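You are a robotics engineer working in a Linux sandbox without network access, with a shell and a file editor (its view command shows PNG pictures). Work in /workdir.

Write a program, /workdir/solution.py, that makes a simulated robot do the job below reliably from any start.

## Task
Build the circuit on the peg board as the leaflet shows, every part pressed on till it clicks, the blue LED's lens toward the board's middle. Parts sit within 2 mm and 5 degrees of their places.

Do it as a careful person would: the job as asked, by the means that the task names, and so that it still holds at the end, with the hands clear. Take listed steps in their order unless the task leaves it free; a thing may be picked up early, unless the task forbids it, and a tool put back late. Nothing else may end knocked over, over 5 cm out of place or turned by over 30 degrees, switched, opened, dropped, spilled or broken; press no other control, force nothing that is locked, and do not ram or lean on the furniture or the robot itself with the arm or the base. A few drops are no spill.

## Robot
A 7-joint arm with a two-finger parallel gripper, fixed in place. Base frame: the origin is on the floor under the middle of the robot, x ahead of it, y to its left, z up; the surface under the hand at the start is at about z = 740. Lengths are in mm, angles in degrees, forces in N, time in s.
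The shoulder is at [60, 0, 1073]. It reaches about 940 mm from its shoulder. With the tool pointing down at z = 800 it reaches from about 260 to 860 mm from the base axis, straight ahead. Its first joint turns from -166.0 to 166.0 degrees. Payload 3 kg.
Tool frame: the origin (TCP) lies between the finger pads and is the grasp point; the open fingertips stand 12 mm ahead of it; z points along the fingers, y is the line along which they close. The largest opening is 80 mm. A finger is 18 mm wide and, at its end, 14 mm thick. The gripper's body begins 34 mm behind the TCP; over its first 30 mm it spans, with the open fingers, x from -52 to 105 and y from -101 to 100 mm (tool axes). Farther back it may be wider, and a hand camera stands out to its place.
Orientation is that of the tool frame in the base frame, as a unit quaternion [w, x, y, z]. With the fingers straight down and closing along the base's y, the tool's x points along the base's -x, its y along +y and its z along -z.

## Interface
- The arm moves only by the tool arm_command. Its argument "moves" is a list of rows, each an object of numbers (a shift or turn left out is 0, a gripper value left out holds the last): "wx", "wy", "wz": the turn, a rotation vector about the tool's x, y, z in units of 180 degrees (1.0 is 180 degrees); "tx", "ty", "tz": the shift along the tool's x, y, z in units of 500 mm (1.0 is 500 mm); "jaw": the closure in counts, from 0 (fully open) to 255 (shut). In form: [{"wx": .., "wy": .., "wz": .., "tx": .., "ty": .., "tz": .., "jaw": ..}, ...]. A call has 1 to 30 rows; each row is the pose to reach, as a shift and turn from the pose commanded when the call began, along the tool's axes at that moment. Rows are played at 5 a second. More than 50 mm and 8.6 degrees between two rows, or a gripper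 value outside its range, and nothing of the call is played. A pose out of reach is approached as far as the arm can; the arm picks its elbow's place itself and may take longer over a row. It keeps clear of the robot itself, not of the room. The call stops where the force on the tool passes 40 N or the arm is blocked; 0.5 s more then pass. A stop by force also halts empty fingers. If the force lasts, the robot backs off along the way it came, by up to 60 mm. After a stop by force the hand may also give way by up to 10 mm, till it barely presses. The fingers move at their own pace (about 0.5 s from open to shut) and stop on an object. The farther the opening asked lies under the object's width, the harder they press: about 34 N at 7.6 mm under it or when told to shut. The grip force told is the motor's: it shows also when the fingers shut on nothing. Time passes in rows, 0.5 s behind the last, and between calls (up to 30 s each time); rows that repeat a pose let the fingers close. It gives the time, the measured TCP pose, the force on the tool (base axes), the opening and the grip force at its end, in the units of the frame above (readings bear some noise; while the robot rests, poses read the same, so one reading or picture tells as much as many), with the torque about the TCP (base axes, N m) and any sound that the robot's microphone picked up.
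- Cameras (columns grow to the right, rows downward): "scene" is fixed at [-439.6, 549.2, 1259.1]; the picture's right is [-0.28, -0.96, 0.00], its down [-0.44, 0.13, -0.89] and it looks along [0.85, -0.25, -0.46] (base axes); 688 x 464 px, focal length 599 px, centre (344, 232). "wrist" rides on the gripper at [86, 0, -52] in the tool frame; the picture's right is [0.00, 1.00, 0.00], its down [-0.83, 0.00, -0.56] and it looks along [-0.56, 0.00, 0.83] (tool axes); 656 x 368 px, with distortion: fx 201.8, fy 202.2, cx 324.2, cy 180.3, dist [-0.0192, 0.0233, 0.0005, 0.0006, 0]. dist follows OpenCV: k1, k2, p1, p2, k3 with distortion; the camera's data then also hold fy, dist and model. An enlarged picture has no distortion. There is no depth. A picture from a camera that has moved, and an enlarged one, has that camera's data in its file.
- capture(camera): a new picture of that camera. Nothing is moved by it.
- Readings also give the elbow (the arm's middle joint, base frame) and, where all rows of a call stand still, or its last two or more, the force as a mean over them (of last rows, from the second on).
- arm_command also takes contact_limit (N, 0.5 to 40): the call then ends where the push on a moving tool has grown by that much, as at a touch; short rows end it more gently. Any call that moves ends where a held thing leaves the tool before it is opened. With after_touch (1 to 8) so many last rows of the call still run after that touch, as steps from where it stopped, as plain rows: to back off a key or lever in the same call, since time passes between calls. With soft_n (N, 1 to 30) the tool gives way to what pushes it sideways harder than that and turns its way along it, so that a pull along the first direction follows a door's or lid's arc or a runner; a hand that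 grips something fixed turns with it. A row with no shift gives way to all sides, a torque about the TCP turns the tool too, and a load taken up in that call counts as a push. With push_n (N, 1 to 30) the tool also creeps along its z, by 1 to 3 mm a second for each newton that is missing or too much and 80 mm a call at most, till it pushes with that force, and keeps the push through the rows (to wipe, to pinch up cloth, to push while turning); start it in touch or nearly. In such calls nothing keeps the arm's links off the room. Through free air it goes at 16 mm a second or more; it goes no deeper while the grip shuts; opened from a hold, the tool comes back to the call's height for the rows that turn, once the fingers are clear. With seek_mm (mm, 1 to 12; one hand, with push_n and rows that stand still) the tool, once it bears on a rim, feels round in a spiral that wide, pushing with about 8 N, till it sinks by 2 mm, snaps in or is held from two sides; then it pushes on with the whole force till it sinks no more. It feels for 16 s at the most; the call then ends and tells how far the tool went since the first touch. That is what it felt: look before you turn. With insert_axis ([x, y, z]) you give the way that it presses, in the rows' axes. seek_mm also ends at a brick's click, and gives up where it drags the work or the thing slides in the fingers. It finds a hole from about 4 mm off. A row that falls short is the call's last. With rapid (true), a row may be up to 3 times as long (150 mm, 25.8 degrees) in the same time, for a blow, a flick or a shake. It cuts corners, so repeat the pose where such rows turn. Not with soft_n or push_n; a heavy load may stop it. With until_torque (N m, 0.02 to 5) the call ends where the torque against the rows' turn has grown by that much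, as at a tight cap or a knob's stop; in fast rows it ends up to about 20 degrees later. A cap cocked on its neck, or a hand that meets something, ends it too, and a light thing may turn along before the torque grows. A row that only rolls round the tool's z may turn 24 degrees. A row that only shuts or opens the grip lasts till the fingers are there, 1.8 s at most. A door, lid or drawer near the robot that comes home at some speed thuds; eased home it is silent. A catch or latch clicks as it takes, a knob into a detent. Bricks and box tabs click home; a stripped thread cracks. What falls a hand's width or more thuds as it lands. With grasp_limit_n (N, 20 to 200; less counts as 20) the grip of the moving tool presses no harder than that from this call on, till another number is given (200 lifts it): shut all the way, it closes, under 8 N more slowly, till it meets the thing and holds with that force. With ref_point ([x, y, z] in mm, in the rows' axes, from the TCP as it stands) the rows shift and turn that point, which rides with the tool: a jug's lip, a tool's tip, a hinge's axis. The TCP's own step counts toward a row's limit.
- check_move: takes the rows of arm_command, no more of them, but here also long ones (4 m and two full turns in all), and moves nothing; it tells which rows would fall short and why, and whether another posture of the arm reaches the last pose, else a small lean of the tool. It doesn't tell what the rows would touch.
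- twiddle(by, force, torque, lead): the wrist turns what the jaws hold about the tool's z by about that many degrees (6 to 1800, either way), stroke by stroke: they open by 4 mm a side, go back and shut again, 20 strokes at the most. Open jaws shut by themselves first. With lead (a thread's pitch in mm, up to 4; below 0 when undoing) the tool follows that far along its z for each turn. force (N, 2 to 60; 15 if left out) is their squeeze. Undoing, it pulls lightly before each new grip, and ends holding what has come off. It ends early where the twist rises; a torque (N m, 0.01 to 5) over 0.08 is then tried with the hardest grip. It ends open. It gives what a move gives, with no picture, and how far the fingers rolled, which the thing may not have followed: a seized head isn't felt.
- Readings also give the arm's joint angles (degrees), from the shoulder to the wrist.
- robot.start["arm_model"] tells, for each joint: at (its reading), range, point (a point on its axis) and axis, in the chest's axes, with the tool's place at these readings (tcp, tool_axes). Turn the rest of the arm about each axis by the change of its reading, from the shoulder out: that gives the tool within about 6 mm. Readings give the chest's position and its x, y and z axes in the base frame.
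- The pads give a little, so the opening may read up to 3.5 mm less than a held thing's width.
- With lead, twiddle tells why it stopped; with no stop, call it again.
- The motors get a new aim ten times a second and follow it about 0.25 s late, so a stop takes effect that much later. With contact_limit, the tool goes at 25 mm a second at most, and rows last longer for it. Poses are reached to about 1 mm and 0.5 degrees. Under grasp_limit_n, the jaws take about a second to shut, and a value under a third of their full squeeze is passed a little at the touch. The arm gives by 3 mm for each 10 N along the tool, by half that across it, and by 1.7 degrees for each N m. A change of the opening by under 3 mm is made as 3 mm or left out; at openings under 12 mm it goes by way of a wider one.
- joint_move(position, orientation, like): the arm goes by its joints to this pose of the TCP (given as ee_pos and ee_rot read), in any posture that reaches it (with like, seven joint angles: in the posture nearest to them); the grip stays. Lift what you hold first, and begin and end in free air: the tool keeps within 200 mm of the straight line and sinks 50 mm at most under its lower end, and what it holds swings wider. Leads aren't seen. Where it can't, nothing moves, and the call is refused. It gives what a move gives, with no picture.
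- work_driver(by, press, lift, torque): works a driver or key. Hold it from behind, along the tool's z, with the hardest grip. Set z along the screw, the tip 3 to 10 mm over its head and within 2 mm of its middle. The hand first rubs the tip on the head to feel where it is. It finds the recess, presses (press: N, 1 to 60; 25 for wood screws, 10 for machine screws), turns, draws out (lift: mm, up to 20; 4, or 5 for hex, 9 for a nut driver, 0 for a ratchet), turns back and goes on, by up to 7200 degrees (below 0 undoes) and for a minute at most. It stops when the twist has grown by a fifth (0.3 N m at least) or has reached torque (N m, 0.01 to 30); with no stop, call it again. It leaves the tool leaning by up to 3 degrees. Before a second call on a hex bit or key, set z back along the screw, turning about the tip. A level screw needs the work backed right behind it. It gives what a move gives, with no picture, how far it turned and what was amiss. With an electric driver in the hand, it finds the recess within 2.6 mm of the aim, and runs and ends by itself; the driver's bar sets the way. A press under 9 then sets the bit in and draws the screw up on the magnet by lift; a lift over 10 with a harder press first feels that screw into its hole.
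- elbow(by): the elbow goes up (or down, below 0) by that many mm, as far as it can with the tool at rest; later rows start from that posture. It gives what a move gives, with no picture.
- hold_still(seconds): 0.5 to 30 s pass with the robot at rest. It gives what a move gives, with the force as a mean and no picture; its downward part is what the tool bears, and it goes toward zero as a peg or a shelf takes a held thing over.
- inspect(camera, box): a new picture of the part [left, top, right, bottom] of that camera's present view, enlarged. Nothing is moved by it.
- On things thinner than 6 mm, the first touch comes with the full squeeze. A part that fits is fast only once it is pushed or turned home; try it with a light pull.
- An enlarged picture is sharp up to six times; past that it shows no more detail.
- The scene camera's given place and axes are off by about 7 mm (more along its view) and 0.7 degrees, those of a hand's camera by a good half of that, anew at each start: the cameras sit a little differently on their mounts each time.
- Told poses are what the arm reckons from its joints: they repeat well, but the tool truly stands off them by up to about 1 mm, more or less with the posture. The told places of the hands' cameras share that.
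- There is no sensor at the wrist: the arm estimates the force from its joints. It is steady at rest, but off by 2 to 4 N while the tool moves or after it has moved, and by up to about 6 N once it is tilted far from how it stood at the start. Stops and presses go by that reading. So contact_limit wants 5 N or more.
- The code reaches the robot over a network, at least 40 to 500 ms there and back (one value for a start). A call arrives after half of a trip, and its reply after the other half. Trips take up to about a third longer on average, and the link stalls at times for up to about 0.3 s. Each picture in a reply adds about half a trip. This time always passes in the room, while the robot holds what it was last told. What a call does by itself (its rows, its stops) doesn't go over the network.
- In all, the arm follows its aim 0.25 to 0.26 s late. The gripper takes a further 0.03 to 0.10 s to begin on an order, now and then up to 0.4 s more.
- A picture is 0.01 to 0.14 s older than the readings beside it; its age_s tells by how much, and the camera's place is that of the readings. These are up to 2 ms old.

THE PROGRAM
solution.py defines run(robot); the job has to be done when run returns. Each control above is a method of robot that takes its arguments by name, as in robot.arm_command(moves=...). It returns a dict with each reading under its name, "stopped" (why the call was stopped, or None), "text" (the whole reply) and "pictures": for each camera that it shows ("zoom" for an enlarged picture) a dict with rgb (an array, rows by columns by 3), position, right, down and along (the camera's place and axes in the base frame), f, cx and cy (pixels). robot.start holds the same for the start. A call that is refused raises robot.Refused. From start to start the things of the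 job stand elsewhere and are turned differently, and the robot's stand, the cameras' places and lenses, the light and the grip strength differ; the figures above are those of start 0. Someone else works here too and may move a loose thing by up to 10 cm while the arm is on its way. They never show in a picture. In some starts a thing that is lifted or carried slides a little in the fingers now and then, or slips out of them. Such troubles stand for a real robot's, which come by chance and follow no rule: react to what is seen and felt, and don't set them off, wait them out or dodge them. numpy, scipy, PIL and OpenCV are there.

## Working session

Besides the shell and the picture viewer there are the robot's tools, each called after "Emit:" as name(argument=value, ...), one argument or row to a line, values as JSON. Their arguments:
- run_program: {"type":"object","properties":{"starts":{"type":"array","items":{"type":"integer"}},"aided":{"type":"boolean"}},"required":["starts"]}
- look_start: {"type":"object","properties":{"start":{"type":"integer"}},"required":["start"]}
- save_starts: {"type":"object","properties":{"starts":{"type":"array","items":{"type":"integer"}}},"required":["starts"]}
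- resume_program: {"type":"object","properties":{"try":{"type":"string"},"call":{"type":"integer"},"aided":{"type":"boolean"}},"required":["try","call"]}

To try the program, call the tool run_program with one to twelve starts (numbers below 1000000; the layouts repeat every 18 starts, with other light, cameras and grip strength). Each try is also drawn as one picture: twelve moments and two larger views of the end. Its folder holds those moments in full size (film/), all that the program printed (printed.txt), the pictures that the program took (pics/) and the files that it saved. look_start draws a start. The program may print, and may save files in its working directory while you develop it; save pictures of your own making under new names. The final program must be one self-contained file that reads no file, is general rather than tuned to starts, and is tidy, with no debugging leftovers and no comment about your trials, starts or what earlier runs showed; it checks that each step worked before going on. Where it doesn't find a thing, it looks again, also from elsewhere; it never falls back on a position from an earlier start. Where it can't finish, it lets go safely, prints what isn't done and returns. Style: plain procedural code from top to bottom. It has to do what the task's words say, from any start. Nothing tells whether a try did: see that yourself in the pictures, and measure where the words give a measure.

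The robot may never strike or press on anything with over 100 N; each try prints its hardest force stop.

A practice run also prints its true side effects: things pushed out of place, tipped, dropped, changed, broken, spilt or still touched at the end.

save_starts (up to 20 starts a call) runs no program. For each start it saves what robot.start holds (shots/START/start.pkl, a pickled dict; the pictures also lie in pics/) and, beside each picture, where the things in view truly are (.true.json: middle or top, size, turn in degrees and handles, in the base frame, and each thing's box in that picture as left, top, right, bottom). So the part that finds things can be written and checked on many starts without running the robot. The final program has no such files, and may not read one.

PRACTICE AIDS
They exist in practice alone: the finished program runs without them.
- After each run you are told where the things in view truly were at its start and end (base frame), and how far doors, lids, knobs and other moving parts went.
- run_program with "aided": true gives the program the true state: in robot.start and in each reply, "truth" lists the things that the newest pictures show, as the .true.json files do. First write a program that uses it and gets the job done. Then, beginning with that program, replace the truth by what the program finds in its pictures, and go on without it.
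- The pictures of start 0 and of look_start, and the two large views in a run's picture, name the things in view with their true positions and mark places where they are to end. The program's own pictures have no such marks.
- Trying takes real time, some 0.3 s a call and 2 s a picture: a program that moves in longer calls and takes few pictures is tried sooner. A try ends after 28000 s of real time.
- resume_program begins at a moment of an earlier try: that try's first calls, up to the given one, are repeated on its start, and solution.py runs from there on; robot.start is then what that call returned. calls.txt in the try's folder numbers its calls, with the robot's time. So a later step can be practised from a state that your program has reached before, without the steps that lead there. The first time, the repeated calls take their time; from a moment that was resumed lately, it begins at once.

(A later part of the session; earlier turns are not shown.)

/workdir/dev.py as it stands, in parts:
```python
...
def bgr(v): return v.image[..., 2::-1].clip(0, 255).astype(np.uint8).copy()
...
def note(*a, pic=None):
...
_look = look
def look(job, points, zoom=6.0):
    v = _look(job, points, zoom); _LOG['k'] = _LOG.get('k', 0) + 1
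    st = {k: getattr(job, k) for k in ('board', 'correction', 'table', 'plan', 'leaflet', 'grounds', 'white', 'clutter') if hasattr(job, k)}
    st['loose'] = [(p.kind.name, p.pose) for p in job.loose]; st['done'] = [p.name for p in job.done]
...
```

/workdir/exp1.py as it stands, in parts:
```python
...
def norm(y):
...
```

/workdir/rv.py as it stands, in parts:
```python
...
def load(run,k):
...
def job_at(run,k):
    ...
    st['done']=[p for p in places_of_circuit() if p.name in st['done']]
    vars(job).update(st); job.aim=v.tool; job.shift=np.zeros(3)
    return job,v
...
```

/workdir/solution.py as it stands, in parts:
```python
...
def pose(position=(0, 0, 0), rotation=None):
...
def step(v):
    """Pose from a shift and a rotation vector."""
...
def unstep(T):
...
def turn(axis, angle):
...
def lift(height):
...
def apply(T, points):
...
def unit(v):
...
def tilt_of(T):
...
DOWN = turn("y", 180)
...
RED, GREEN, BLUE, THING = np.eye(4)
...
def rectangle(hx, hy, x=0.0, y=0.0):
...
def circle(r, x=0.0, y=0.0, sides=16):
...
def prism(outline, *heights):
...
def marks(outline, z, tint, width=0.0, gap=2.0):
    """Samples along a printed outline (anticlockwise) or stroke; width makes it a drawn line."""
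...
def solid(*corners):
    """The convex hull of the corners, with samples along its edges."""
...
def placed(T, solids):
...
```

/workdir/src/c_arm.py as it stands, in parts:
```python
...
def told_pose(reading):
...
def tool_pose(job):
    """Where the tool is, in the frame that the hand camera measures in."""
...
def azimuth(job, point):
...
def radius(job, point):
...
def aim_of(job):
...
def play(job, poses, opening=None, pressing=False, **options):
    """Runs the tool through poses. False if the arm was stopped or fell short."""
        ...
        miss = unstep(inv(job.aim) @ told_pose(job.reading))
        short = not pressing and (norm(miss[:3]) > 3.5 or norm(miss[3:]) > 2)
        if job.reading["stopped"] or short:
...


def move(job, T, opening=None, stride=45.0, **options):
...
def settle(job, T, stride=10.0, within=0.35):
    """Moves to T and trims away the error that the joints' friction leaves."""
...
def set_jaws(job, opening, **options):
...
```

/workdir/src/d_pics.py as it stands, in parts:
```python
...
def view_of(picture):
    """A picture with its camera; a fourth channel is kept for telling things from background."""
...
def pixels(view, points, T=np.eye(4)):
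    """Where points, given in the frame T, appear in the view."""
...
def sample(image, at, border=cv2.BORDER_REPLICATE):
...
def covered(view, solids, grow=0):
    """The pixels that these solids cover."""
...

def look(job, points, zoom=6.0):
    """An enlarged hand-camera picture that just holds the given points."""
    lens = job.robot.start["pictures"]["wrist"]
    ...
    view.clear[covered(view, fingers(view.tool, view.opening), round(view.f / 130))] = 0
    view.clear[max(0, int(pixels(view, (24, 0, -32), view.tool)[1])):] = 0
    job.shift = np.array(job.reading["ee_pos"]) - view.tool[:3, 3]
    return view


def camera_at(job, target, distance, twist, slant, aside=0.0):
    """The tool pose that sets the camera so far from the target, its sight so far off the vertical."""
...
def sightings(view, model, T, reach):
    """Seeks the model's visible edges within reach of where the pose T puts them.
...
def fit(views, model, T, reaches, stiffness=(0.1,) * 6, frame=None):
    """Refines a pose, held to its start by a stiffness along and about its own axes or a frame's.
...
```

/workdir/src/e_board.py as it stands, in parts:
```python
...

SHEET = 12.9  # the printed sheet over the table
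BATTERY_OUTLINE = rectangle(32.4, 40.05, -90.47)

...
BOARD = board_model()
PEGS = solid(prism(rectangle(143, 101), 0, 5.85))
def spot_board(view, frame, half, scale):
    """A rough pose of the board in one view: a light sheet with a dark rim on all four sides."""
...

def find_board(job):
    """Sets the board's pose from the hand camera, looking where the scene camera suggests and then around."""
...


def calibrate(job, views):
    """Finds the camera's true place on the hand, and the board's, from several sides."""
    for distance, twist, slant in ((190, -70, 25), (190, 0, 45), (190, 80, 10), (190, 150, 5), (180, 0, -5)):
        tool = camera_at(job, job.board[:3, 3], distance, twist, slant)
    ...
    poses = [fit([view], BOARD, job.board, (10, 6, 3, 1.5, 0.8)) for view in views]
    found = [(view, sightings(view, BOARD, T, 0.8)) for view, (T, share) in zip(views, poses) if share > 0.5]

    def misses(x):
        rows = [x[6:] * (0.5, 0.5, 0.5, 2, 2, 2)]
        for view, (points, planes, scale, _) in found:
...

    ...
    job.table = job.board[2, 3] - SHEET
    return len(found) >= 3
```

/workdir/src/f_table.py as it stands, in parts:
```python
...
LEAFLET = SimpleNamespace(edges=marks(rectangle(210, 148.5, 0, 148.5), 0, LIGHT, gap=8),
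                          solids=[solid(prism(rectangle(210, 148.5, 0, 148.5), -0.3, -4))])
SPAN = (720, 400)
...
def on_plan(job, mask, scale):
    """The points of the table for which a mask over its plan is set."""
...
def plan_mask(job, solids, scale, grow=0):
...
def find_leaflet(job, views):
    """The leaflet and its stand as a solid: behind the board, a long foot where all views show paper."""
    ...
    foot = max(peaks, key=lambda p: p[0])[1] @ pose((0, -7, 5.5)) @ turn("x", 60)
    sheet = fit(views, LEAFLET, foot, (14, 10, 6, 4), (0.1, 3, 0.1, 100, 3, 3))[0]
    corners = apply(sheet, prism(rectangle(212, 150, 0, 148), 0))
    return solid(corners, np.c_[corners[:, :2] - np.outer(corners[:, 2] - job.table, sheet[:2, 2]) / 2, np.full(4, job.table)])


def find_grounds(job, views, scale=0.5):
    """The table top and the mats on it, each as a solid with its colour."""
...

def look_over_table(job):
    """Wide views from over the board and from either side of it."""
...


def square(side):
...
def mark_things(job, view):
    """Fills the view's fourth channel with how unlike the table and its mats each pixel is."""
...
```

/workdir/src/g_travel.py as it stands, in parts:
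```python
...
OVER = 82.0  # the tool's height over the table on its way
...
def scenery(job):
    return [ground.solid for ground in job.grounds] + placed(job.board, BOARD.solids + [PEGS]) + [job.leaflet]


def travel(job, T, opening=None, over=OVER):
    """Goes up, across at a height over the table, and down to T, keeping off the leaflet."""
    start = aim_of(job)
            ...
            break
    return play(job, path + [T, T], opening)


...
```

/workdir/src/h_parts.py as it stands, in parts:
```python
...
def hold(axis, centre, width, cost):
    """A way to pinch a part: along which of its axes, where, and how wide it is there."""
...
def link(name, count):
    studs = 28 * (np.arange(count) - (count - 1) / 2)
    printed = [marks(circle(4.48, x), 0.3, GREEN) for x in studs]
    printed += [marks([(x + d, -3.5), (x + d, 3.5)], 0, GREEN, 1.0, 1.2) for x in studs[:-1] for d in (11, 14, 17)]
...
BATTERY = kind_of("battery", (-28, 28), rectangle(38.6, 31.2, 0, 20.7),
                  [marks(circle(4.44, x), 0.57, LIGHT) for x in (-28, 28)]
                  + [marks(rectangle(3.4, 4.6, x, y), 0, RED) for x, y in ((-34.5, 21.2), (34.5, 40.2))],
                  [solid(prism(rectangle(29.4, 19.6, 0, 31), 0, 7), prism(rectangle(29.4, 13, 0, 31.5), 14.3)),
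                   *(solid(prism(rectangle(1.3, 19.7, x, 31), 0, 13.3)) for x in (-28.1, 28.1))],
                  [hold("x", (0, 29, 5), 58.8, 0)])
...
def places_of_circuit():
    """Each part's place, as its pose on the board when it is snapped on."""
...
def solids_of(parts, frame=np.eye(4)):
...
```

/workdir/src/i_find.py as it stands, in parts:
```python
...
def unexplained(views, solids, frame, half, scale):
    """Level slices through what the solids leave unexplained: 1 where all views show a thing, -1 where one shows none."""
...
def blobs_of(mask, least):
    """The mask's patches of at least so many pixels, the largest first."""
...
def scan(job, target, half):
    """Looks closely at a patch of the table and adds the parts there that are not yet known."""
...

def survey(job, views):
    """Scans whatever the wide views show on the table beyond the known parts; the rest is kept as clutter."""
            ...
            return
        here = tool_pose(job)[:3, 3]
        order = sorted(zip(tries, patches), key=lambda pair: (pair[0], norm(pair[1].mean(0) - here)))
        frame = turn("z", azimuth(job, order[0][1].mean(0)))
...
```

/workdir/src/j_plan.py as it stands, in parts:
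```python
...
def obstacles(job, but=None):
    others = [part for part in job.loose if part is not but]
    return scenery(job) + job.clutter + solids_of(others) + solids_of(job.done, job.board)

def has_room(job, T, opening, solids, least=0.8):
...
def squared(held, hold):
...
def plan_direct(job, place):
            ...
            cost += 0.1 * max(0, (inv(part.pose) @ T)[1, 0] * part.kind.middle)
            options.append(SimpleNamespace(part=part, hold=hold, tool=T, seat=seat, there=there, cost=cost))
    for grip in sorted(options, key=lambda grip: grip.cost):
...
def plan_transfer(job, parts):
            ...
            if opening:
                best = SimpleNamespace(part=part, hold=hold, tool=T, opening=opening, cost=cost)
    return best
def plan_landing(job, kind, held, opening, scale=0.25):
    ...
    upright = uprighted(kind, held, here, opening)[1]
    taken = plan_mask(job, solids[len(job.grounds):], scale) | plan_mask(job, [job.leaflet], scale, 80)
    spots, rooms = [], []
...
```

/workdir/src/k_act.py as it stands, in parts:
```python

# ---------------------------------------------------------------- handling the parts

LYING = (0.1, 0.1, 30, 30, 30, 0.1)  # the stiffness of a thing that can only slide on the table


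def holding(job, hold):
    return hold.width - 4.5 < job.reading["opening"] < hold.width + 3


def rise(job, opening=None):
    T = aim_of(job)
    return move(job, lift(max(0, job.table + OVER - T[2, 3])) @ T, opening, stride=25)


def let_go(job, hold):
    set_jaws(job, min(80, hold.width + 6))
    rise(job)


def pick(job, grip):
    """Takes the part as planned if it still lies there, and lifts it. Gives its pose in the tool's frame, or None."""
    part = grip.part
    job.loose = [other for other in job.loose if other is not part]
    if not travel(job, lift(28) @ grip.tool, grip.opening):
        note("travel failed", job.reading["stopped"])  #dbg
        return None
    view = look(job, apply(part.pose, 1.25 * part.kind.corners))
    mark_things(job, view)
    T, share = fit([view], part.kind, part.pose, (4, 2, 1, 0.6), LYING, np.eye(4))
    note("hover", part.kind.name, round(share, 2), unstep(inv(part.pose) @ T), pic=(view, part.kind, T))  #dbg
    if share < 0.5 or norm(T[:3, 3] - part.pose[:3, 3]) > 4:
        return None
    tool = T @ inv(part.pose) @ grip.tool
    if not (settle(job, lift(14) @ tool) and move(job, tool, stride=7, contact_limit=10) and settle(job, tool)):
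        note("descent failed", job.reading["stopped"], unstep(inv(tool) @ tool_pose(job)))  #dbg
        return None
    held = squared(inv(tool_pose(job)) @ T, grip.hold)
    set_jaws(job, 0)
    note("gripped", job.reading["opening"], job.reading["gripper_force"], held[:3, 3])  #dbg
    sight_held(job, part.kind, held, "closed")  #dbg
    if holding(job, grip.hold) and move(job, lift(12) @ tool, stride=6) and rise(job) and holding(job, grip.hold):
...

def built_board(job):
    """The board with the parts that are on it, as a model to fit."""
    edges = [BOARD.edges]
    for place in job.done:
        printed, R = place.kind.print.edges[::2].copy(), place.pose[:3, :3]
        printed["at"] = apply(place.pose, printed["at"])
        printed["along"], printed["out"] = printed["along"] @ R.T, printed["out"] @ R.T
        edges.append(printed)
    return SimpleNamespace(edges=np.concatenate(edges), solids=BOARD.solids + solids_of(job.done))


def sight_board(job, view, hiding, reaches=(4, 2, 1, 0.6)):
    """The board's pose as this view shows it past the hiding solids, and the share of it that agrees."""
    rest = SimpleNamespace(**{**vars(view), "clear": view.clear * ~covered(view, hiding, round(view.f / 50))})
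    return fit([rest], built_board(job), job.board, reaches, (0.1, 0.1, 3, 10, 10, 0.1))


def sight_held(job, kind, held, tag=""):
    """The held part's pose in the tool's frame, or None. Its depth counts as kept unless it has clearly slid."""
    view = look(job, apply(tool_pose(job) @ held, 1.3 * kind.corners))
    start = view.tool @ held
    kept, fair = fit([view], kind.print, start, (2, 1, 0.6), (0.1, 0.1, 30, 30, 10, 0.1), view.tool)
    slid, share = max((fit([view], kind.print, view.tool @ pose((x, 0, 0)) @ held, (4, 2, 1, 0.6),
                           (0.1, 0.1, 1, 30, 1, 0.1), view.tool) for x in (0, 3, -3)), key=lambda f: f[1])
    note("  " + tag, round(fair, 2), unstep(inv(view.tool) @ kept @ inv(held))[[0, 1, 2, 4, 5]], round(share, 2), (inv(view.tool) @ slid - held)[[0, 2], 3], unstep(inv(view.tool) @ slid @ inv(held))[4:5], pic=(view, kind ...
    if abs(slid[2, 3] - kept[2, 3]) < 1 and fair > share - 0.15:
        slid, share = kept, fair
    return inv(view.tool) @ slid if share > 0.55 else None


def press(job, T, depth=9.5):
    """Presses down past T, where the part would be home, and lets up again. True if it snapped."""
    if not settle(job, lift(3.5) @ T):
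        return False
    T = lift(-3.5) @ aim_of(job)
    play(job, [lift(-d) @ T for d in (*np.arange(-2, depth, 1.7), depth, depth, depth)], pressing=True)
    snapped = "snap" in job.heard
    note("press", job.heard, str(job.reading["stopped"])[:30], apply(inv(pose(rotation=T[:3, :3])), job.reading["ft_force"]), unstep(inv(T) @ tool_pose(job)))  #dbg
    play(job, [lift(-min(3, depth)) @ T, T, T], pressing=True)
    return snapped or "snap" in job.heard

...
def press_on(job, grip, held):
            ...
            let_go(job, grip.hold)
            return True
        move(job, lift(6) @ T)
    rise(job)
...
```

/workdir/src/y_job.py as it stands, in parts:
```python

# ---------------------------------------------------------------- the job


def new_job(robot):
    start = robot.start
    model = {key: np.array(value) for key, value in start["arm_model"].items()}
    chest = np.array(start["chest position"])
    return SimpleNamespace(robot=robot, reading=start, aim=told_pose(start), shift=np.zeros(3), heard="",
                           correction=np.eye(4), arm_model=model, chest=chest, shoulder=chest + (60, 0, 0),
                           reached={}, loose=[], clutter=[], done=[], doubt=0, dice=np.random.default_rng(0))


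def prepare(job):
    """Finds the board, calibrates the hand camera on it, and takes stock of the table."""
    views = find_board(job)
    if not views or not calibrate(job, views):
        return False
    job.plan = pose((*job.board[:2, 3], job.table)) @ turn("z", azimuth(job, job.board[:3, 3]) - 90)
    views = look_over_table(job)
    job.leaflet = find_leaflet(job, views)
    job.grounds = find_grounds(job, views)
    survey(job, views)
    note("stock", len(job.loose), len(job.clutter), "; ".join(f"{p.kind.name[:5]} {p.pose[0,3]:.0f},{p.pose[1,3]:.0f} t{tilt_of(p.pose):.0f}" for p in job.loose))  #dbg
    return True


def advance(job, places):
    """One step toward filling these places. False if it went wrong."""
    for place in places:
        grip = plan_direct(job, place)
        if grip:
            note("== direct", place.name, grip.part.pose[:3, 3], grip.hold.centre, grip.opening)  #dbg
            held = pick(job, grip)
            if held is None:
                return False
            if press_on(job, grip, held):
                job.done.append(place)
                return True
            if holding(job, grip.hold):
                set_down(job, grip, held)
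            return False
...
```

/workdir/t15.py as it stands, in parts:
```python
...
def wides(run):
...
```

```bash
cd /workdir && python - <<'E'
def sub(f,a,b):
    s=open(f).read(); assert s.count(a)==1,(f,a,s.count(a)); open(f,'w').write(s.replace(a,b))
sub('src/h_parts.py','marks(circle(4.48, x), 0.3, GREEN)','marks(circle(4.55, x), 0.3, GREEN)')

# board
s=open('src/e_board.py').read()
i,j=s.index('def find_board'),s.index('def calibrate')
s=s[:i]+'''def built_board(job):
    """The board with the parts that are on it, as a model to fit."""
    edges = [BOARD.edges]
    for place in job.done:
        printed, R = place.kind.print.edges[::2].copy(), place.pose[:3, :3]
        printed["at"] = apply(place.pose, printed["at"])
        printed["along"], printed["out"] = printed["along"] @ R.T, printed["out"] @ R.T
        edges.append(printed)
    return SimpleNamespace(edges=np.concatenate(edges), solids=BOARD.solids + solids_of(job.done))


def board_near(job, target):
    """Seeks the board around a point from above. Gives its pose and the view that shows it, or None."""
    if not 300 < radius(job, target) < 850 or not move(job, camera_at(job, target, 380, 0, 20)):
        return None
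    rough = spot_board(look(job, prism(circle(270, *target[:2]), target[2])), pose(target), (380, 380), 0.4)
    if norm(rough[:2, 3] - target[:2]) < 200:
        move(job, camera_at(job, rough[:3, 3], 300, 0, 15))
    view = look(job, apply(rough, prism(rectangle(175, 135), 0)))
    fits = [fit([view], built_board(job), rough @ turn("z", flip), (14, 10, 6, 3, 2, 1, 1)) for flip in (0, 180)]
    T, share = max(fits, key=lambda f: f[1])
    return (T, view) if share > 0.55 else None


def find_board(job):
    """Seeks the board where the scene camera suggests, and then where the hand camera does as it turns."""
    home = aim_of(job)
    level = pose((*home[:2, 3], TABLE + SHEET))
    found = board_near(job, spot_board(view_of(job.robot.start["pictures"]["scene"]), level, (700, 700), 0.25)[:3, 3])
    for twist in (0, 90, -90, 180):
        if not found:
            move(job, pose(home[:3, 3]) @ turn("z", azimuth(job, home[:3, 3]) + twist) @ DOWN)
            found = board_near(job, spot_board(look(job, [level[:3, 3]], 1), level, (450, 450), 0.3)[:3, 3])
    return found


def slide_board(job, T):
    """Takes over the board's place and turn on the table from a measured pose."""
    job.board = job.board @ step(unstep(inv(job.board) @ T) * (1, 1, 0, 0, 0, 1))


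def sight_board(job, views):
    """The board's pose as these views show it, or None if it is no longer where it was."""
    T, share = fit(views, built_board(job), job.board, (4, 2, 1, 0.6), (0.1, 0.1, 3, 10, 10, 0.1))
    note("board", round(share, 2), unstep(inv(job.board) @ T), pic=(views[0], built_board(job), T) if share < 0.6 else None)  #dbg
    if share < 0.5:
        return None
    slide_board(job, T)
    return T


def follow_board(job):
    """Finds the board again after it has been moved."""
    move(job, lift(max(0, job.table + 150 - aim_of(job)[2, 3])) @ aim_of(job))
    found = board_near(job, job.board[:3, 3])
    note("follow board", found and unstep(inv(job.board) @ found[0]))  #dbg
    if found:
        slide_board(job, found[0])
    return bool(found)


'''+s[j:]
s=s.replace('SHEET = 12.9  # the printed sheet over the table\n','TABLE = 740.0  # roughly\nSHEET = 12.9  # the printed sheet over the table\n')
s=s.replace('''def calibrate(job, views):
    """Finds the camera's true place on the hand, and the board's, from several sides."""
''','''def calibrate(job, view):
    """Finds the camera's true place on the hand, and the board's, from several sides."""
    views = [view]
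''')
s=s.replace('''    found = [(view, sightings(view, BOARD, T, 0.8)) for view, (T, share) in zip(views, poses) if share > 0.5]
''','''    found = [(view, sightings(view, BOARD, T, 0.8)) for view, (T, share) in zip(views, poses) if share > 0.5]
    if len(found) < max(3, len(views) - 1):
        return False
''').replace('    return len(found) >= 3\n','    return True\n')
open('src/e_board.py','w').write(s)

sub('src/d_pics.py','''    view.clear[max(0, int(pixels(view, (24, 0, -32), view.tool)[1])):] = 0
''','''    view.clear[max(0, int(pixels(view, (24, 0, -32), view.tool)[1])):] = 0
    if job.load and past_load:
        view.clear[covered(view, placed(view.tool @ job.load.held, job.load.kind.solids), round(view.f / 50))] = 0
''')
sub('src/d_pics.py','def look(job, points, zoom=6.0):','def look(job, points, zoom=6.0, past_load=True):')
sub('dev.py','''def look(job, points, zoom=6.0):
    v = _look(job, points, zoom)''','''def look(job, points, zoom=6.0, past_load=True):
    v = _look(job, points, zoom, past_load)''')
sub('dev.py',"'white', 'clutter')","'white', 'clutter', 'tall')")

# table
sub('src/f_table.py','''    sheet = fit(views, LEAFLET, foot, (14, 10, 6, 4), (0.1, 3, 0.1, 100, 3, 3))[0]
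''','''    fits = [fit(views, LEAFLET, foot @ pose((x, 0, 0)), (14, 10, 6, 4, 3), (0.1, 3, 0.1, 100, 3, 3)) for x in (0, 18, -18, 36, -36)]
    sheet = max(fits, key=lambda f: f[1])[0]
''')
sub('src/f_table.py','''def look_over_table(job):''','''def find_walls(job):
    """A wall along each edge of the table that faces neither the robot nor the scene camera."""
    corners = cv2.boxPoints(cv2.minAreaRect(np.float32(job.grounds[0].solid.corners[:, :2])))
    watchers = np.array([job.shoulder, job.robot.start["pictures"]["scene"]["position"]])[:, :2]
    walls = []
    for a, b in zip(corners, np.roll(corners, -1, 0)):
        out = 200 * unit(a + b - 2 * corners.mean(0))
        if ((watchers - a) @ out < 0).all():
            walls.append(solid(prism(np.array([a, b, b + out, a + out]), job.table, job.table + 600)))
    return walls


def look_over_table(job):''')
s=open('src/g_travel.py').read()
s=s.replace('placed(job.board, BOARD.solids + [PEGS]) + [job.leaflet]','placed(job.board, BOARD.solids + [PEGS]) + job.tall').replace('[job.leaflet]','job.tall').replace('keeping off the leaflet','keeping off the leaflet and the walls')
s=s.replace('''    return play(job, path + [T, T], opening)
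''','''    arrived = play(job, path + [T, T], opening)
    if not arrived: note("travel", str(job.reading["stopped"])[:60], tool_pose(job)[:3, 3], "for", T[:3, 3], "from", start[:3, 3], back, job.miss)  #dbg
    if arrived or job.reading["stopped"] or not again:
        return arrived
    return travel(job, T, opening, over, False)
''').replace('def travel(job, T, opening=None, over=OVER):','def travel(job, T, opening=None, over=OVER, again=True):')
open('src/g_travel.py','w').write(s)
sub('src/c_arm.py','''        short = not pressing''','''        job.miss = miss  #dbg
        short = not pressing''')

# finding
s=open('src/i_find.py').read()
i=s.index('def survey')
s=s[:i]+'''def still_shown(views, part):
    """Whether the views that should show a known part do."""
    points = np.vstack([s.corners.mean(0) for s in part.kind.solids])
    for view in views:
        at = pixels(view, points, part.pose)[None]
        if sample(np.float32(view.known), at, cv2.BORDER_CONSTANT).min() > 0.99 and sample(view.image, at)[..., 3].mean() < 100:
            return False
    return True


def lacking(job, kind):
    """How many parts of a kind are neither on the board nor known to lie about."""
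    return sum(place.kind is kind for place in job.todo) - sum(part.kind is kind for part in job.loose)


def survey(job, views):
    """Scans what the wide views show beyond the known parts, till none is lacking; the rest is kept as clutter."""
    scale, tried = 0.5, []
    for view in views:
        mark_things(job, view)
    job.loose = [part for part in job.loose if still_shown(views, part) and lacking(job, part.kind) >= 0]
    table = cv2.erode(np.uint8(plan_mask(job, [job.grounds[0].solid], scale)), square(16 * scale)) > 0
    table &= ~plan_mask(job, [job.leaflet], scale, 6)
    job.clutter = []
    while any(lacking(job, place.kind) > 0 for place in job.todo):
        shown = unexplained(views, solids_of(job.loose), job.plan, SPAN, scale)[:3].max(0) > 0
        shown &= table & ~plan_mask(job, solids_of(job.loose), scale, 8)
        shown = cv2.morphologyEx(np.uint8(shown), cv2.MORPH_CLOSE, square(10 * scale))
        patches = [on_plan(job, blob, scale) for blob in blobs_of(shown, 120 * scale ** 2)]
        patches = [p for p in patches if radius(job, p.mean(0)) < 950]
        tries = [sum(norm(p.mean(0) - spot) < 25 for spot in tried) for p in patches]
        if min(tries, default=2) > 1:
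            job.clutter = [solid(prism(p[:, :2], job.table, job.table + 20)) for p in patches]
            return
'''+s[s.index('        here = tool_pose(job)[:3, 3]\n        order'):]
open('src/i_find.py','w').write(s)

sub('src/j_plan.py','''    return scenery(job) + job.clutter + solids_of(others)''','''    return scenery(job) + (job.clutter if job.doubt < 3 else []) + solids_of(others)''')
sub('src/j_plan.py','plan_mask(job, [job.leaflet], scale, 80)','plan_mask(job, job.tall, scale, 80)')
sub('src/j_plan.py','''            options.append(SimpleNamespace(part=part, hold=hold, tool=T, seat=seat''','''            options.append(SimpleNamespace(part=part, kind=part.kind, hold=hold, tool=T, seat=seat''')
sub('src/j_plan.py','SimpleNamespace(part=part, hold=hold, tool=T, opening=opening, cost=cost)','SimpleNamespace(part=part, kind=part.kind, hold=hold, tool=T, opening=opening, cost=cost)')

open('src/k_act.py','w').write('''

# ---------------------------------------------------------------- handling the parts

LYING = (0.1, 0.1, 30, 30, 30, 0.1)  # the stiffness of a thing that can only slide on the table


def holding(job):
    return job.load.hold.width - 4.5 < job.reading["opening"] < job.load.hold.width + 3.5


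def rise(job):
    T = aim_of(job)
    return move(job, lift(max(0, job.table + OVER - T[2, 3])) @ T, stride=25)


def let_go(job):
    set_jaws(job, min(80, max(job.reading["opening"], job.load.hold.width) + 6))
    job.load = None
    rise(job)


def pick(job, grip):
    """Takes the part as planned if it still lies there, and lifts it."""
    part = grip.part
    job.loose = [other for other in job.loose if other is not part]
    if not travel(job, lift(28) @ grip.tool, grip.opening):
        return False
    view = look(job, apply(part.pose, 1.25 * part.kind.corners))
    mark_things(job, view)
    T, share = fit([view], part.kind, part.pose, (4, 2, 1, 0.6), LYING, np.eye(4))
    if share < 0.5:
        T, share = fit([view], part.kind.print, part.pose, (3, 2, 1, 0.6), LYING, np.eye(4))
    note("hover", round(share, 2), unstep(inv(part.pose) @ T)[[0, 1, 5]], pic=(view, part.kind, T) if share < 0.7 else None)  #dbg
    if share < 0.5 or norm(T[:3, 3] - part.pose[:3, 3]) > 4:
        return False
    tool = T @ inv(part.pose) @ grip.tool
    if not (settle(job, lift(14) @ tool) and move(job, tool, stride=7, contact_limit=10) and settle(job, tool)):
        note("descent failed", job.reading["stopped"], unstep(inv(tool) @ tool_pose(job)), job.miss)  #dbg
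        if norm(tool_pose(job)[:3, 3] - tool[:3, 3]) > 1.5:
            return False
    job.load, grip.held = grip, squared(inv(tool_pose(job)) @ T, grip.hold)
    set_jaws(job, 0, grasp_limit_n=60)
    note("gripped", job.reading["opening"], job.reading["gripper_force"], grip.held[:3, 3])  #dbg
    if holding(job) and move(job, lift(12) @ tool, stride=6) and rise(job) and holding(job):
        return True
    note("lift failed", job.reading["stopped"], job.reading["opening"])  #dbg
    let_go(job)
    return False


def set_down(job):
    """Sets the held part down on a free spot, as upright as it can be, and looks how it lies. False if it got lost."""
    kind, held = job.load.kind, job.load.held
    T = plan_landing(job, kind, held, min(80, job.load.hold.width + 6))
    if T is None:
        T = job.load.tool
    note("landing", (T @ held)[:3, 3], "tilt", round(tilt_of(T @ held)), "lean", round(180 - tilt_of(T)))  #dbg
    arrived = travel(job, lift(12) @ T) and holding(job)
    if arrived:
        move(job, T, stride=3, contact_limit=8)
    note("set down", arrived, str(job.reading["stopped"])[:50], job.reading["opening"])  #dbg
    let_go(job)
    if arrived:
        scan(job, np.r_[apply(T @ held, (0, kind.middle, 0))[:2], job.table + 10], np.full(2, max(kind.size) + 25))
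    return arrived


def sight_load(job):
    """The held part's pose in the tool's frame, or None if it has slid too far to be pressed on."""
    kind, held = job.load.kind, job.load.held
    view = look(job, apply(tool_pose(job) @ held, np.clip(1.3 * kind.corners, -55, 55)), past_load=False)

    def tried(x, z, pitch, stiffness):
        start = view.tool @ pose((x, 0, z)) @ pose(held[:3, 3]) @ turn("y", pitch) @ pose(-held[:3, 3]) @ held
        return fit([view], kind.print, start, (3, 2, 1, 0.6), (0.1, 0.1, 1.5 * stiffness, 0.3, 5 * stiffness, 3), view.tool)

    T, share = tried(0, -0.5, 0, 1)
    if share < 0.8:
        slid = max((tried(*start, 0.3) for start in product((0, 3, -3, 6, -6), (-2, 2), (0, 6, -6))), key=lambda f: f[1])
        note("  slid?", round(share, 2), round(slid[1], 2))  #dbg
        T, share = slid if slid[1] > share + 0.1 else (T, share)
    now = inv(view.tool) @ T
    note("  in hand", round(share, 2), (now - held)[:3, 3], unstep(now @ inv(held))[3:], pic=(view, kind.print, T) if share < 0.8 else None)  #dbg
    _, _, _, roll, pitch, _ = unstep(now @ inv(held))
    if share < 0.55 or abs(pitch) > 4 or abs(roll) > 8:
        return None
    centre = apply(now, job.load.hold.centre)
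    return pose(centre) @ turn("x", -roll) @ pose(-centre) @ now


def press(job, T, force=31.0):
    """Presses straight down with the force from T, where the part would be home, and lets up. True if it snapped."""
    if not settle(job, lift(3.5) @ T):
        return False
    T, outward = lift(-3.5) @ aim_of(job), unit((T[:3, 3] - job.shoulder)[:2])

    def sunk(depths):
        """The arm leans outward as it presses, which aiming inward makes up for."""
        return [pose(np.r_[-0.22 * max(depth, 0) * outward, -depth]) @ T for depth in depths]

    depth, goal = -3.5, force / 3
    for _ in range(4):
        steps = [*np.arange(depth + 1, 1.5, 1.0), *np.arange(max(depth + 1.5, 2), goal, 1.5)]
        through = play(job, sunk(steps + [goal] * 3), pressing=True)
        snapped, missing = "snap" in job.heard, force - job.reading["ft_force"][2]
        note("press", round(goal, 1), job.heard, str(job.reading["stopped"])[:30], job.reading["ft_force"], (tool_pose(job) - T)[2, 3].round(1))  #dbg
        if snapped or missing < 3 or not holding_any(job):
            break
        depth, goal = (goal, min(19, goal + missing / 2)) if through else (0, goal)
    play(job, sunk([min(goal, 3), 0, 0] if through else [0, 0]), pressing=True)
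    return snapped or "snap" in job.heard


def holding_any(job):
    return not job.load or holding(job)


def press_ends(job, kind, seat):
    """Presses a seated part on with a fingertip on each of its ends."""
    ways = [seat @ lift(12.5) @ turn("z", side) @ DOWN for side in (90, -90)]
    T = min(ways, key=lambda T: twisting(job, aim_of(job), T))
    snapped = travel(job, lift(12) @ T, min(70, 2 * kind.studs[-1] - 14)) and press(job, T)
    rise(job)
    return snapped


def bring_over(job):
    """Brings the held part close over its place, following the board if that is moved. Gives the place's pose, or None."""
    for _ in range(3):
        T = job.board @ job.load.seat @ inv(job.load.held)
        if not has_room(job, T, job.load.hold.width + 5, obstacles(job), 0):
            return None
        if not (travel(job, lift(job.table + OVER - T[2, 3]) @ T) and holding(job)):
            return None
        high = sight_board(job, [look(job, [T[:3, 3]], 1)])
        if high is not None:
            T = high @ job.load.seat @ inv(job.load.held)
            if not (move(job, lift(9) @ T, stride=20) and holding(job)):
                return None
            low = sight_board(job, [look(job, [T[:3, 3]], 1)])
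            if low is not None:
                return high @ step(unstep(inv(high) @ low) / 2) @ job.load.seat
        if not follow_board(job):
            return None
    return None


def press_on(job):
    """Carries the held part to its place and presses it on. False if it is still loose, in the hand or not."""
    kind, seat = job.load.kind, bring_over(job)
    for offset in (0, 1.2, -1.2, 2.4, -2.4):
        held = sight_load(job) if seat is not None and holding(job) else None
        if held is None:
            break
        T = seat @ inv(held) @ pose((offset, 0, 0))
        if kind is BATTERY:  # it cannot be held over its studs
            press(job, T, 7)
            let_go(job)
            if press_ends(job, kind, seat):
                return True
            job.loose.append(SimpleNamespace(kind=kind, pose=lift(1) @ seat))
            return False
        if press(job, T):
            note("  truth", (inv(tool_pose(job)) @ seat - held)[:3, 3])  #dbg
            let_go(job)
            return True
        move(job, lift(6) @ T)
    rise(job)
    return False
''')

open('src/y_job.py','w').write('''

# ---------------------------------------------------------------- the job


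def new_job(robot):
    start = robot.start
    model = {key: np.array(value) for key, value in start["arm_model"].items()}
    chest = np.array(start["chest position"])
    return SimpleNamespace(robot=robot, reading=start, aim=told_pose(start), shift=np.zeros(3), heard="",
                           correction=np.eye(4), arm_model=model, chest=chest, shoulder=chest + (60, 0, 0),
                           reached={}, loose=[], clutter=[], load=None, todo=places_of_circuit(), done=[],
                           doubt=0, dice=np.random.default_rng(0))


def prepare(job):
    """Finds the board, calibrates the hand camera on it, and takes stock of the table."""
    for _ in range(3):
        found = find_board(job)
        if not found:
            return False
        job.board, view = found
        if calibrate(job, view):
            break
    else:
        return False
    job.plan = pose((*job.board[:2, 3], job.table)) @ turn("z", azimuth(job, job.board[:3, 3]) - 90)
    views = look_over_table(job)
    job.leaflet = find_leaflet(job, views)
    job.grounds = find_grounds(job, views)
    job.tall = [job.leaflet] + find_walls(job)
    take_stock(job, views)
    return True


def take_stock(job, views):
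    if sight_board(job, views[:1]) is None:
        follow_board(job)
    survey(job, views)
    note("stock", len(job.loose), "of", len(job.todo), "clutter", len(job.clutter), "lacking", {p.kind.name: lacking(job, p.kind) for p in job.todo if lacking(job, p.kind)})  #dbg


def advance(job, places):
    """One step toward filling these places. False if it went wrong."""
    for place in places:
        grip = plan_direct(job, place)
        if grip:
            note("== direct", place.name, grip.part.pose[:3, 3].round(), grip.hold.centre[0], grip.opening)  #dbg
            if pick(job, grip) and press_on(job):
                job.done.append(place)
                job.todo = [other for other in job.todo if other is not place]
                return True
            note("not placed", job.load and job.reading["opening"], str(job.reading["stopped"])[:60], tool_pose(job)[:3, 3].round())  #dbg
            if job.load and holding(job):
                set_down(job)
            job.load = None
            return False
    for place in places:
        grip = plan_transfer(job, [part for part in job.loose if part.kind is place.kind])
        if grip:
            note("== transfer", place.name, grip.part.pose[:3, 3].round(), "tilt", round(tilt_of(grip.part.pose)), grip.hold.axis, grip.hold.centre, grip.opening, "cost", round(grip.cost, 1), "lean", round(180 - tilt_of(grip.tool)))  #dbg
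            return pick(job, grip) and set_down(job)
    note("== no plan", [place.name for place in places])  #dbg
    return False


def run(robot):
    job = new_job(robot)
    if prepare(job):
        for _ in range(70):
            if not job.todo or job.doubt > 4:
                break
            if advance(job, [place for place in job.todo if place.level == job.todo[0].level]):
                job.doubt = 0
            else:
                job.doubt += 1
                rise(job)
                if any(lacking(job, place.kind) for place in job.todo) or job.doubt > 1:
                    take_stock(job, look_over_table(job))
    move(job, lift(150) @ aim_of(job), 80)
    print("Not done: " + ", ".join(place.name for place in job.todo) if job.todo else "The circuit is built.")
''')
sub('rv.py',"    vars(job).update(st);","    job.todo=[p for p in job.todo if p.name not in [q.name for q in st['done']]]\n    vars(job).update(st);")
E
./mk.sh dev && python -m pyflakes solution.py 2>/dev/null | head; python - <<'E'
import sys; sys.path.insert(0,'/workdir')
from t15 import *
ims=[]
for run in ('013_start5','013_start2'):
    W,k=wides(run); job,_=job_at(run,k); job.leaflet=find_leaflet(job,W); job.grounds=find_grounds(job,W); walls=find_walls(job); print(len(walls),[w.corners[:2,:2].round() for w in walls])
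    for w in W:
        im=bgr(w); draw(w,job.leaflet,im,(0,0,255))
        for g in walls: draw(w,g,im,(0,255,255))
        ims.append(im)
sheet(ims,'view/a.jpg',3,420)
E
```

```text
2 [array([[ 711., -264.],
       [1191.,  212.]]), array([[1191.,  212.],
       [ 322., 1087.]])]
2 [array([[ 685., -156.],
       [1182.,  345.]]), array([[1182.,  345.],
       [ 304., 1215.]])]
```

View /workdir/view/a.jpg

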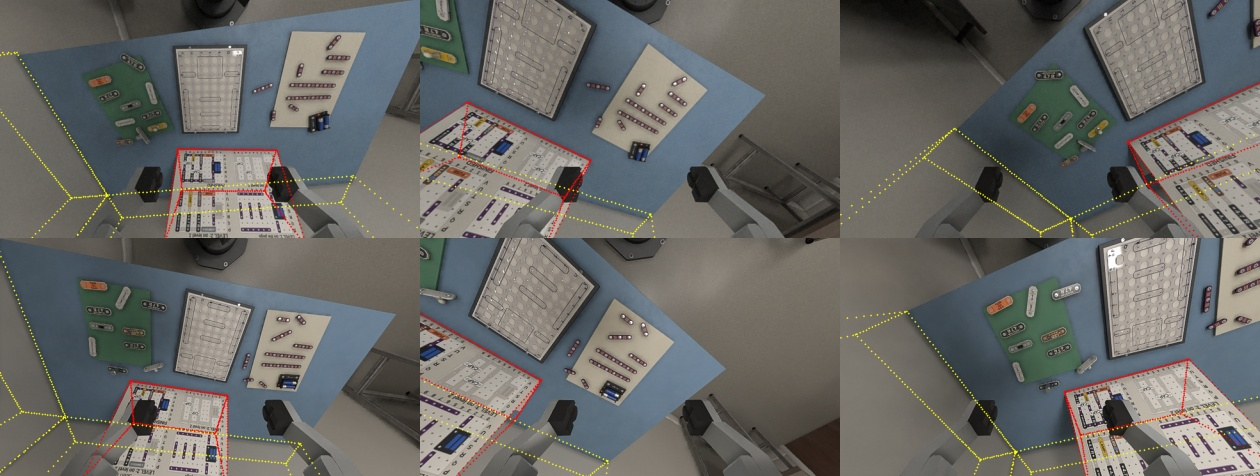

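Emit:
run_program(
  starts=[1,2,4,6,9,15],
)

```text
start 1: the program ran to its end; ended at 881 s after 644 calls; force stops 0; side effects: none; picture: runs/015_start1/film.png
truly, at the start (base frame, mm): peg board middle [540.0, 75.0, 750.0], turned -90.0 degrees; battery block middle [645.0, 436.0, 757.0], turned -6.0 degrees; six-stud link middle [557.0, 394.0, 751.0], turned -93.0 degrees; six-stud link middle [514.0, 397.0, 751.0], turned -95.0 degrees; three-stud link middle [476.0, 453.0, 751.0], turned -97.0 degrees; three-stud link middle [466.0, 349.0, 751.0], turned -99.0 degrees; three-stud link middle [433.0, 457.0, 751.0], turned -96.0 degrees; two-stud link middle [415.0, 391.0, 751.0], turned -167.0 degrees; two-stud link middle [390.0, 459.0, 751.0], turned -99.0 degrees; two-stud link middle [585.0, 282.0, 749.0], turned -110.0 degrees; two-stud link middle [665.0, 357.0, 751.0], turned -24.0 degrees; slide switch module middle [495.0, -330.0, 749.0], turned -145.0 degrees; fuse module middle [397.0, -292.0, 749.0], turned -144.0 degrees; resistor module middle [405.0, -136.0, 749.0], turned 108.0 degrees; resistor module middle [469.0, -166.0, 751.0], turned -74.0 degrees; resistor module middle [511.0, -243.0, 751.0], turned 10.0 degrees
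truly, at the end (base frame, mm): peg board middle [539.0, 75.0, 750.0], turned -90.0 degrees; battery block middle [539.0, 166.0, 768.0], turned 0.0 degrees; six-stud link middle [623.0, 19.0, 762.0], turned -90.0 degrees; six-stud link middle [455.0, 19.0, 762.0], turned -90.0 degrees; three-stud link middle [539.0, -51.0, 762.0], turned 180.0 degrees; three-stud link middle [539.0, 5.0, 762.0], turned 180.0 degrees; three-stud link middle [539.0, 61.0, 762.0], turned 180.0 degrees; two-stud link middle [497.0, 145.0, 770.0], turned 180.0 degrees; two-stud link middle [469.0, 145.0, 762.0], turned 180.0 degrees; two-stud link middle [581.0, 145.0, 770.0], turned 180.0 degrees; two-stud link middle [609.0, 145.0, 762.0], turned 0.0 degrees; slide switch module middle [623.0, 117.0, 770.0], turned -90.0 degrees; fuse module middle [455.0, 117.0, 770.0], turned -90.0 degrees; resistor module middle [483.0, -51.0, 770.0], turned 180.0 degrees; resistor module middle [595.0, 61.0, 770.0], turned 0.0 degrees; resistor module middle [595.0, 5.0, 770.0], turned 0.0 degrees
Not done: lamp T7-V7, motor P9-R9, capacitor R5-R7, capacitor T7-T9

start 2: the program ran to its end; ended at 899 s after 665 calls; force stops 0; side effects: none; picture: runs/015_start2/film.png
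truly, at the start (base frame, mm): peg board middle [372.0, 437.0, 750.0], turned -139.0 degrees; battery block middle [204.0, 760.0, 757.0], turned -39.0 degrees; six-stud link middle [197.0, 676.0, 751.0], turned -39.0 degrees; six-stud link middle [169.0, 643.0, 751.0], turned -41.0 degrees; three-stud link middle [102.0, 645.0, 751.0], turned -43.0 degrees; three-stud link middle [149.0, 563.0, 751.0], turned 173.0 degrees; three-stud link middle [300.0, 584.0, 745.0], turned -135.0 degrees; two-stud link middle [335.0, 663.0, 749.0], turned 157.0 degrees; two-stud link middle [74.0, 549.0, 751.0], turned -76.0 degrees; two-stud link middle [122.0, 513.0, 751.0], turned -45.0 degrees; two-stud link middle [295.0, 717.0, 751.0], turned 101.0 degrees; slide switch module middle [639.0, 174.0, 751.0], turned -44.0 degrees; fuse module middle [551.0, 83.0, 751.0], turned 141.0 degrees; resistor module middle [444.0, 230.0, 748.0], turned -48.0 degrees; resistor module middle [602.0, 137.0, 751.0], turned -41.0 degrees; resistor module middle [600.0, 288.0, 751.0], turned -42.0 degrees
truly, at the end (base frame, mm): peg board middle [371.0, 437.0, 750.0], turned -140.0 degrees; battery block middle [440.0, 496.0, 768.0], turned -49.0 degrees; six-stud link middle [383.0, 336.0, 762.0], turned 40.0 degrees; six-stud link middle [274.0, 464.0, 762.0], turned 40.0 degrees; three-stud link middle [361.0, 428.0, 762.0], turned -50.0 degrees; three-stud link middle [276.0, 355.0, 762.0], turned 130.0 degrees; three-stud link middle [318.0, 391.0, 762.0], turned -50.0 degrees; two-stud link middle [397.0, 514.0, 770.0], turned 131.0 degrees; two-stud link middle [452.0, 450.0, 770.0], turned -50.0 degrees; two-stud link middle [470.0, 429.0, 762.0], turned -50.0 degrees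; two-stud link middle [379.0, 535.0, 762.0], turned 131.0 degrees; slide switch module middle [458.0, 400.0, 770.0], turned 40.0 degrees; fuse module middle [349.0, 528.0, 770.0], turned -139.0 degrees; resistor module middle [397.0, 385.0, 770.0], turned -50.0 degrees; resistor module middle [239.0, 398.0, 770.0], turned -50.0 degrees; resistor module middle [355.0, 349.0, 770.0], turned -50.0 degrees
Not done: lamp T7-V7, capacitor R5-R7, capacitor T7-T9

start 4: the program ran to its end; ended at 1070 s after 736 calls; force stops 0; side effects: none; picture: runs/015_start4/film.png
truly, at the start (base frame, mm): peg board middle [409.0, 456.0, 750.0], turned -48.0 degrees; battery block middle [289.0, 700.0, 757.0], turned 85.0 degrees; six-stud link middle [204.0, 663.0, 751.0], turned -43.0 degrees; six-stud link middle [173.0, 633.0, 751.0], turned -45.0 degrees; three-stud link middle [106.0, 639.0, 751.0], turned -47.0 degrees; three-stud link middle [180.0, 566.0, 751.0], turned -49.0 degrees; three-stud link middle [76.0, 609.0, 751.0], turned -46.0 degrees; two-stud link middle [148.0, 537.0, 751.0], turned -46.0 degrees; two-stud link middle [47.0, 577.0, 751.0], turned -49.0 degrees; two-stud link middle [117.0, 506.0, 751.0], turned -49.0 degrees; two-stud link middle [249.0, 559.0, 751.0], turned -136.0 degrees; slide switch module middle [639.0, 174.0, 751.0], turned -44.0 degrees; fuse module middle [576.0, 58.0, 749.0], turned 154.0 degrees; resistor module middle [440.0, 187.0, 749.0], turned -156.0 degrees; resistor module middle [602.0, 136.0, 751.0], turned -41.0 degrees; resistor module middle [691.0, 307.0, 749.0], turned 49.0 degrees
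truly, at the end (base frame, mm): peg board middle [409.0, 455.0, 750.0], turned -48.0 degrees; battery block middle [349.0, 523.0, 768.0], turned 42.0 degrees; six-stud link middle [383.0, 358.0, 762.0], turned -48.0 degrees; six-stud link middle [509.0, 469.0, 762.0], turned -49.0 degrees; three-stud link middle [493.0, 361.0, 762.0], turned 41.0 degrees; three-stud link middle [418.0, 445.0, 762.0], turned 42.0 degrees; three-stud link middle [456.0, 403.0, 762.0], turned 42.0 degrees; two-stud link middle [394.0, 535.0, 770.0], turned 41.0 degrees; two-stud link middle [331.0, 480.0, 770.0], turned -138.0 degrees; two-stud link middle [415.0, 554.0, 762.0], turned -138.0 degrees; two-stud link middle [310.0, 461.0, 762.0], turned -138.0 degrees; slide switch module middle [444.0, 542.0, 770.0], turned -48.0 degrees; fuse module middle [318.0, 431.0, 770.0], turned 132.0 degrees; resistor module middle [451.0, 324.0, 770.0], turned -138.0 degrees; resistor module middle [460.0, 482.0, 770.0], turned 41.0 degrees; resistor module middle [498.0, 440.0, 770.0], turned 42.0 degrees
The circuit is built.

start 6: the program ran to its end; ended at 660 s after 385 calls; force stops 0; side effects: none; picture: runs/015_start6/film.png
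truly, at the start (base frame, mm): peg board middle [417.0, 444.0, 750.0], turned -45.0 degrees; battery block middle [241.0, 724.0, 757.0], turned 51.0 degrees; six-stud link middle [204.0, 663.0, 751.0], turned -43.0 degrees; six-stud link middle [173.0, 633.0, 751.0], turned -45.0 degrees; three-stud link middle [106.0, 639.0, 751.0], turned -47.0 degrees; three-stud link middle [64.0, 586.0, 751.0], turned 71.0 degrees; three-stud link middle [319.0, 669.0, 751.0], turned -90.0 degrees; two-stud link middle [157.0, 482.0, 751.0], turned -131.0 degrees; two-stud link middle [183.0, 442.0, 745.0], turned -27.0 degrees; two-stud link middle [172.0, 573.0, 751.0], turned -179.0 degrees; two-stud link middle [297.0, 591.0, 746.0], turned 49.0 degrees; slide switch module middle [654.0, 157.0, 751.0], turned -29.0 degrees; fuse module middle [582.0, 72.0, 749.0], turned -38.0 degrees; resistor module middle [456.0, 200.0, 749.0], turned -47.0 degrees; resistor module middle [599.0, 141.0, 751.0], turned -43.0 degrees; resistor module middle [602.0, 293.0, 751.0], turned -43.0 degrees
truly, at the end (base frame, mm): peg board middle [417.0, 443.0, 750.0], turned -45.0 degrees; battery block middle [353.0, 507.0, 768.0], turned 45.0 degrees; six-stud link middle [516.0, 463.0, 762.0], turned -45.0 degrees; six-stud link middle [397.0, 344.0, 762.0], turned -45.0 degrees; three-stud link middle [506.0, 354.0, 762.0], turned -135.0 degrees; three-stud link middle [427.0, 433.0, 762.0], turned 45.0 degrees; three-stud link middle [466.0, 394.0, 762.0], turned -135.0 degrees; two-stud link middle [318.0, 443.0, 762.0], turned -135.0 degrees; two-stud link middle [417.0, 542.0, 762.0], turned 45.0 degrees; two-stud link middle [397.0, 523.0, 770.0], turned -135.0 degrees;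 two-stud link middle [338.0, 463.0, 770.0], turned 45.0 degrees; slide switch module middle [654.0, 157.0, 751.0], turned -29.0 degrees; fuse module middle [582.0, 72.0, 749.0], turned -38.0 degrees; resistor module middle [456.0, 200.0, 749.0], turned -47.0 degrees; resistor module middle [599.0, 141.0, 751.0], turned -43.0 degrees; resistor module middle [602.0, 293.0, 751.0], turned -43.0 degrees
Not done: switch P2-P4, fuse V2-V4, resistor P5-R5, resistor P7-R7, resistor T9-V9, LED V5-T5, lamp T7-V7, motor P9-R9, capacitor R5-R7, capacitor T7-T9

start 9: the program ran to its end; ended at 1485 s after 838 calls; force stops 0; side effects: none; picture: runs/015_start9/film.png
truly, at the start (base frame, mm): peg board middle [350.0, 442.0, 750.0], turned -132.0 degrees; battery block middle [201.0, 830.0, 755.0], turned 146.0 degrees; six-stud link middle [226.0, 669.0, 751.0], turned 150.0 degrees; six-stud link middle [138.0, 668.0, 751.0], turned -45.0 degrees; three-stud link middle [71.0, 675.0, 751.0], turned -47.0 degrees; three-stud link middle [210.0, 568.0, 748.0], turned -86.0 degrees; three-stud link middle [18.0, 621.0, 751.0], turned -136.0 degrees; two-stud link middle [126.0, 518.0, 751.0], turned 64.0 degrees; two-stud link middle [325.0, 689.0, 748.0], turned -116.0 degrees; two-stud link middle [82.0, 542.0, 751.0], turned -49.0 degrees; two-stud link middle [279.0, 712.0, 751.0], turned -160.0 degrees; slide switch module middle [604.0, 209.0, 751.0], turned -44.0 degrees; fuse module middle [500.0, 163.0, 751.0], turned -45.0 degrees; resistor module middle [402.0, 223.0, 749.0], turned 15.0 degrees; resistor module middle [566.0, 172.0, 751.0], turned -41.0 degrees; resistor module middle [519.0, 249.0, 751.0], turned 42.0 degrees
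truly, at the end (base frame, mm): peg board middle [349.0, 442.0, 750.0], turned -132.0 degrees; battery block middle [410.0, 509.0, 768.0], turned -42.0 degrees; six-stud link middle [249.0, 457.0, 762.0], turned -132.0 degrees; six-stud link middle [373.0, 344.0, 762.0], turned -132.0 degrees; three-stud link middle [340.0, 431.0, 762.0], turned -43.0 degrees; three-stud link middle [264.0, 349.0, 762.0], turned -42.0 degrees; three-stud link middle [302.0, 390.0, 762.0], turned 138.0 degrees; two-stud link middle [427.0, 465.0, 770.0], turned 137.0 degrees; two-stud link middle [365.0, 522.0, 770.0], turned -42.0 degrees; two-stud link middle [448.0, 447.0, 762.0], turned -42.0 degrees; two-stud link middle [344.0, 541.0, 762.0], turned 138.0 degrees; slide switch module middle [439.0, 416.0, 770.0], turned -133.0 degrees; fuse module middle [315.0, 529.0, 770.0], turned -132.0 degrees; resistor module middle [381.0, 394.0, 770.0], turned -42.0 degrees; resistor module middle [343.0, 352.0, 770.0], turned -42.0 degrees; resistor module middle [223.0, 386.0, 770.0], turned -42.0 degrees
The circuit is built.

start 15: the program ran to its end; ended at 866 s after 678 calls; force stops 0; side effects: none; picture: runs/015_start15/film.png
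truly, at the start (base frame, mm): peg board middle [391.0, 438.0, 750.0], turned -144.0 degrees; battery block middle [208.0, 760.0, 757.0], turned -44.0 degrees; six-stud link middle [194.0, 676.0, 751.0], turned -44.0 degrees; six-stud link middle [161.0, 635.0, 751.0], turned 132.0 degrees; three-stud link middle [250.0, 714.0, 751.0], turned 48.0 degrees; three-stud link middle [172.0, 457.0, 745.0], turned 42.0 degrees; three-stud link middle [65.0, 625.0, 751.0], turned -47.0 degrees; two-stud link middle [162.0, 540.0, 751.0], turned 178.0 degrees; two-stud link middle [35.0, 593.0, 751.0], turned -50.0 degrees; two-stud link middle [104.0, 521.0, 751.0], turned -50.0 degrees; two-stud link middle [332.0, 682.0, 751.0], turned 29.0 degrees; slide switch module middle [642.0, 167.0, 751.0], turned -49.0 degrees; fuse module middle [550.0, 68.0, 749.0], turned 22.0 degrees; resistor module middle [483.0, 159.0, 749.0], turned 90.0 degrees; resistor module middle [602.0, 133.0, 751.0], turned -46.0 degrees; resistor module middle [690.0, 334.0, 748.0], turned 138.0 degrees
truly, at the end (base frame, mm): peg board middle [391.0, 437.0, 750.0], turned -144.0 degrees; battery block middle [464.0, 491.0, 768.0], turned -54.0 degrees; six-stud link middle [296.0, 472.0, 762.0], turned 36.0 degrees; six-stud link middle [395.0, 336.0, 762.0], turned -144.0 degrees; three-stud link middle [289.0, 363.0, 762.0], turned 126.0 degrees; three-stud link middle [380.0, 429.0, 762.0], turned 126.0 degrees; three-stud link middle [334.0, 396.0, 762.0], turned -54.0 degrees; two-stud link middle [407.0, 535.0, 762.0], turned 126.0 degrees; two-stud link middle [423.0, 512.0, 770.0], turned -54.0 degrees; two-stud link middle [472.0, 444.0, 770.0], turned -54.0 degrees; two-stud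 link middle [489.0, 422.0, 762.0], turned -54.0 degrees; slide switch module middle [474.0, 394.0, 770.0], turned 36.0 degrees; fuse module middle [376.0, 530.0, 770.0], turned 36.0 degrees; resistor module middle [367.0, 351.0, 770.0], turned 126.0 degrees; resistor module middle [413.0, 384.0, 770.0], turned -54.0 degrees; resistor module middle [256.0, 409.0, 770.0], turned 126.0 degrees
The circuit is built.
```

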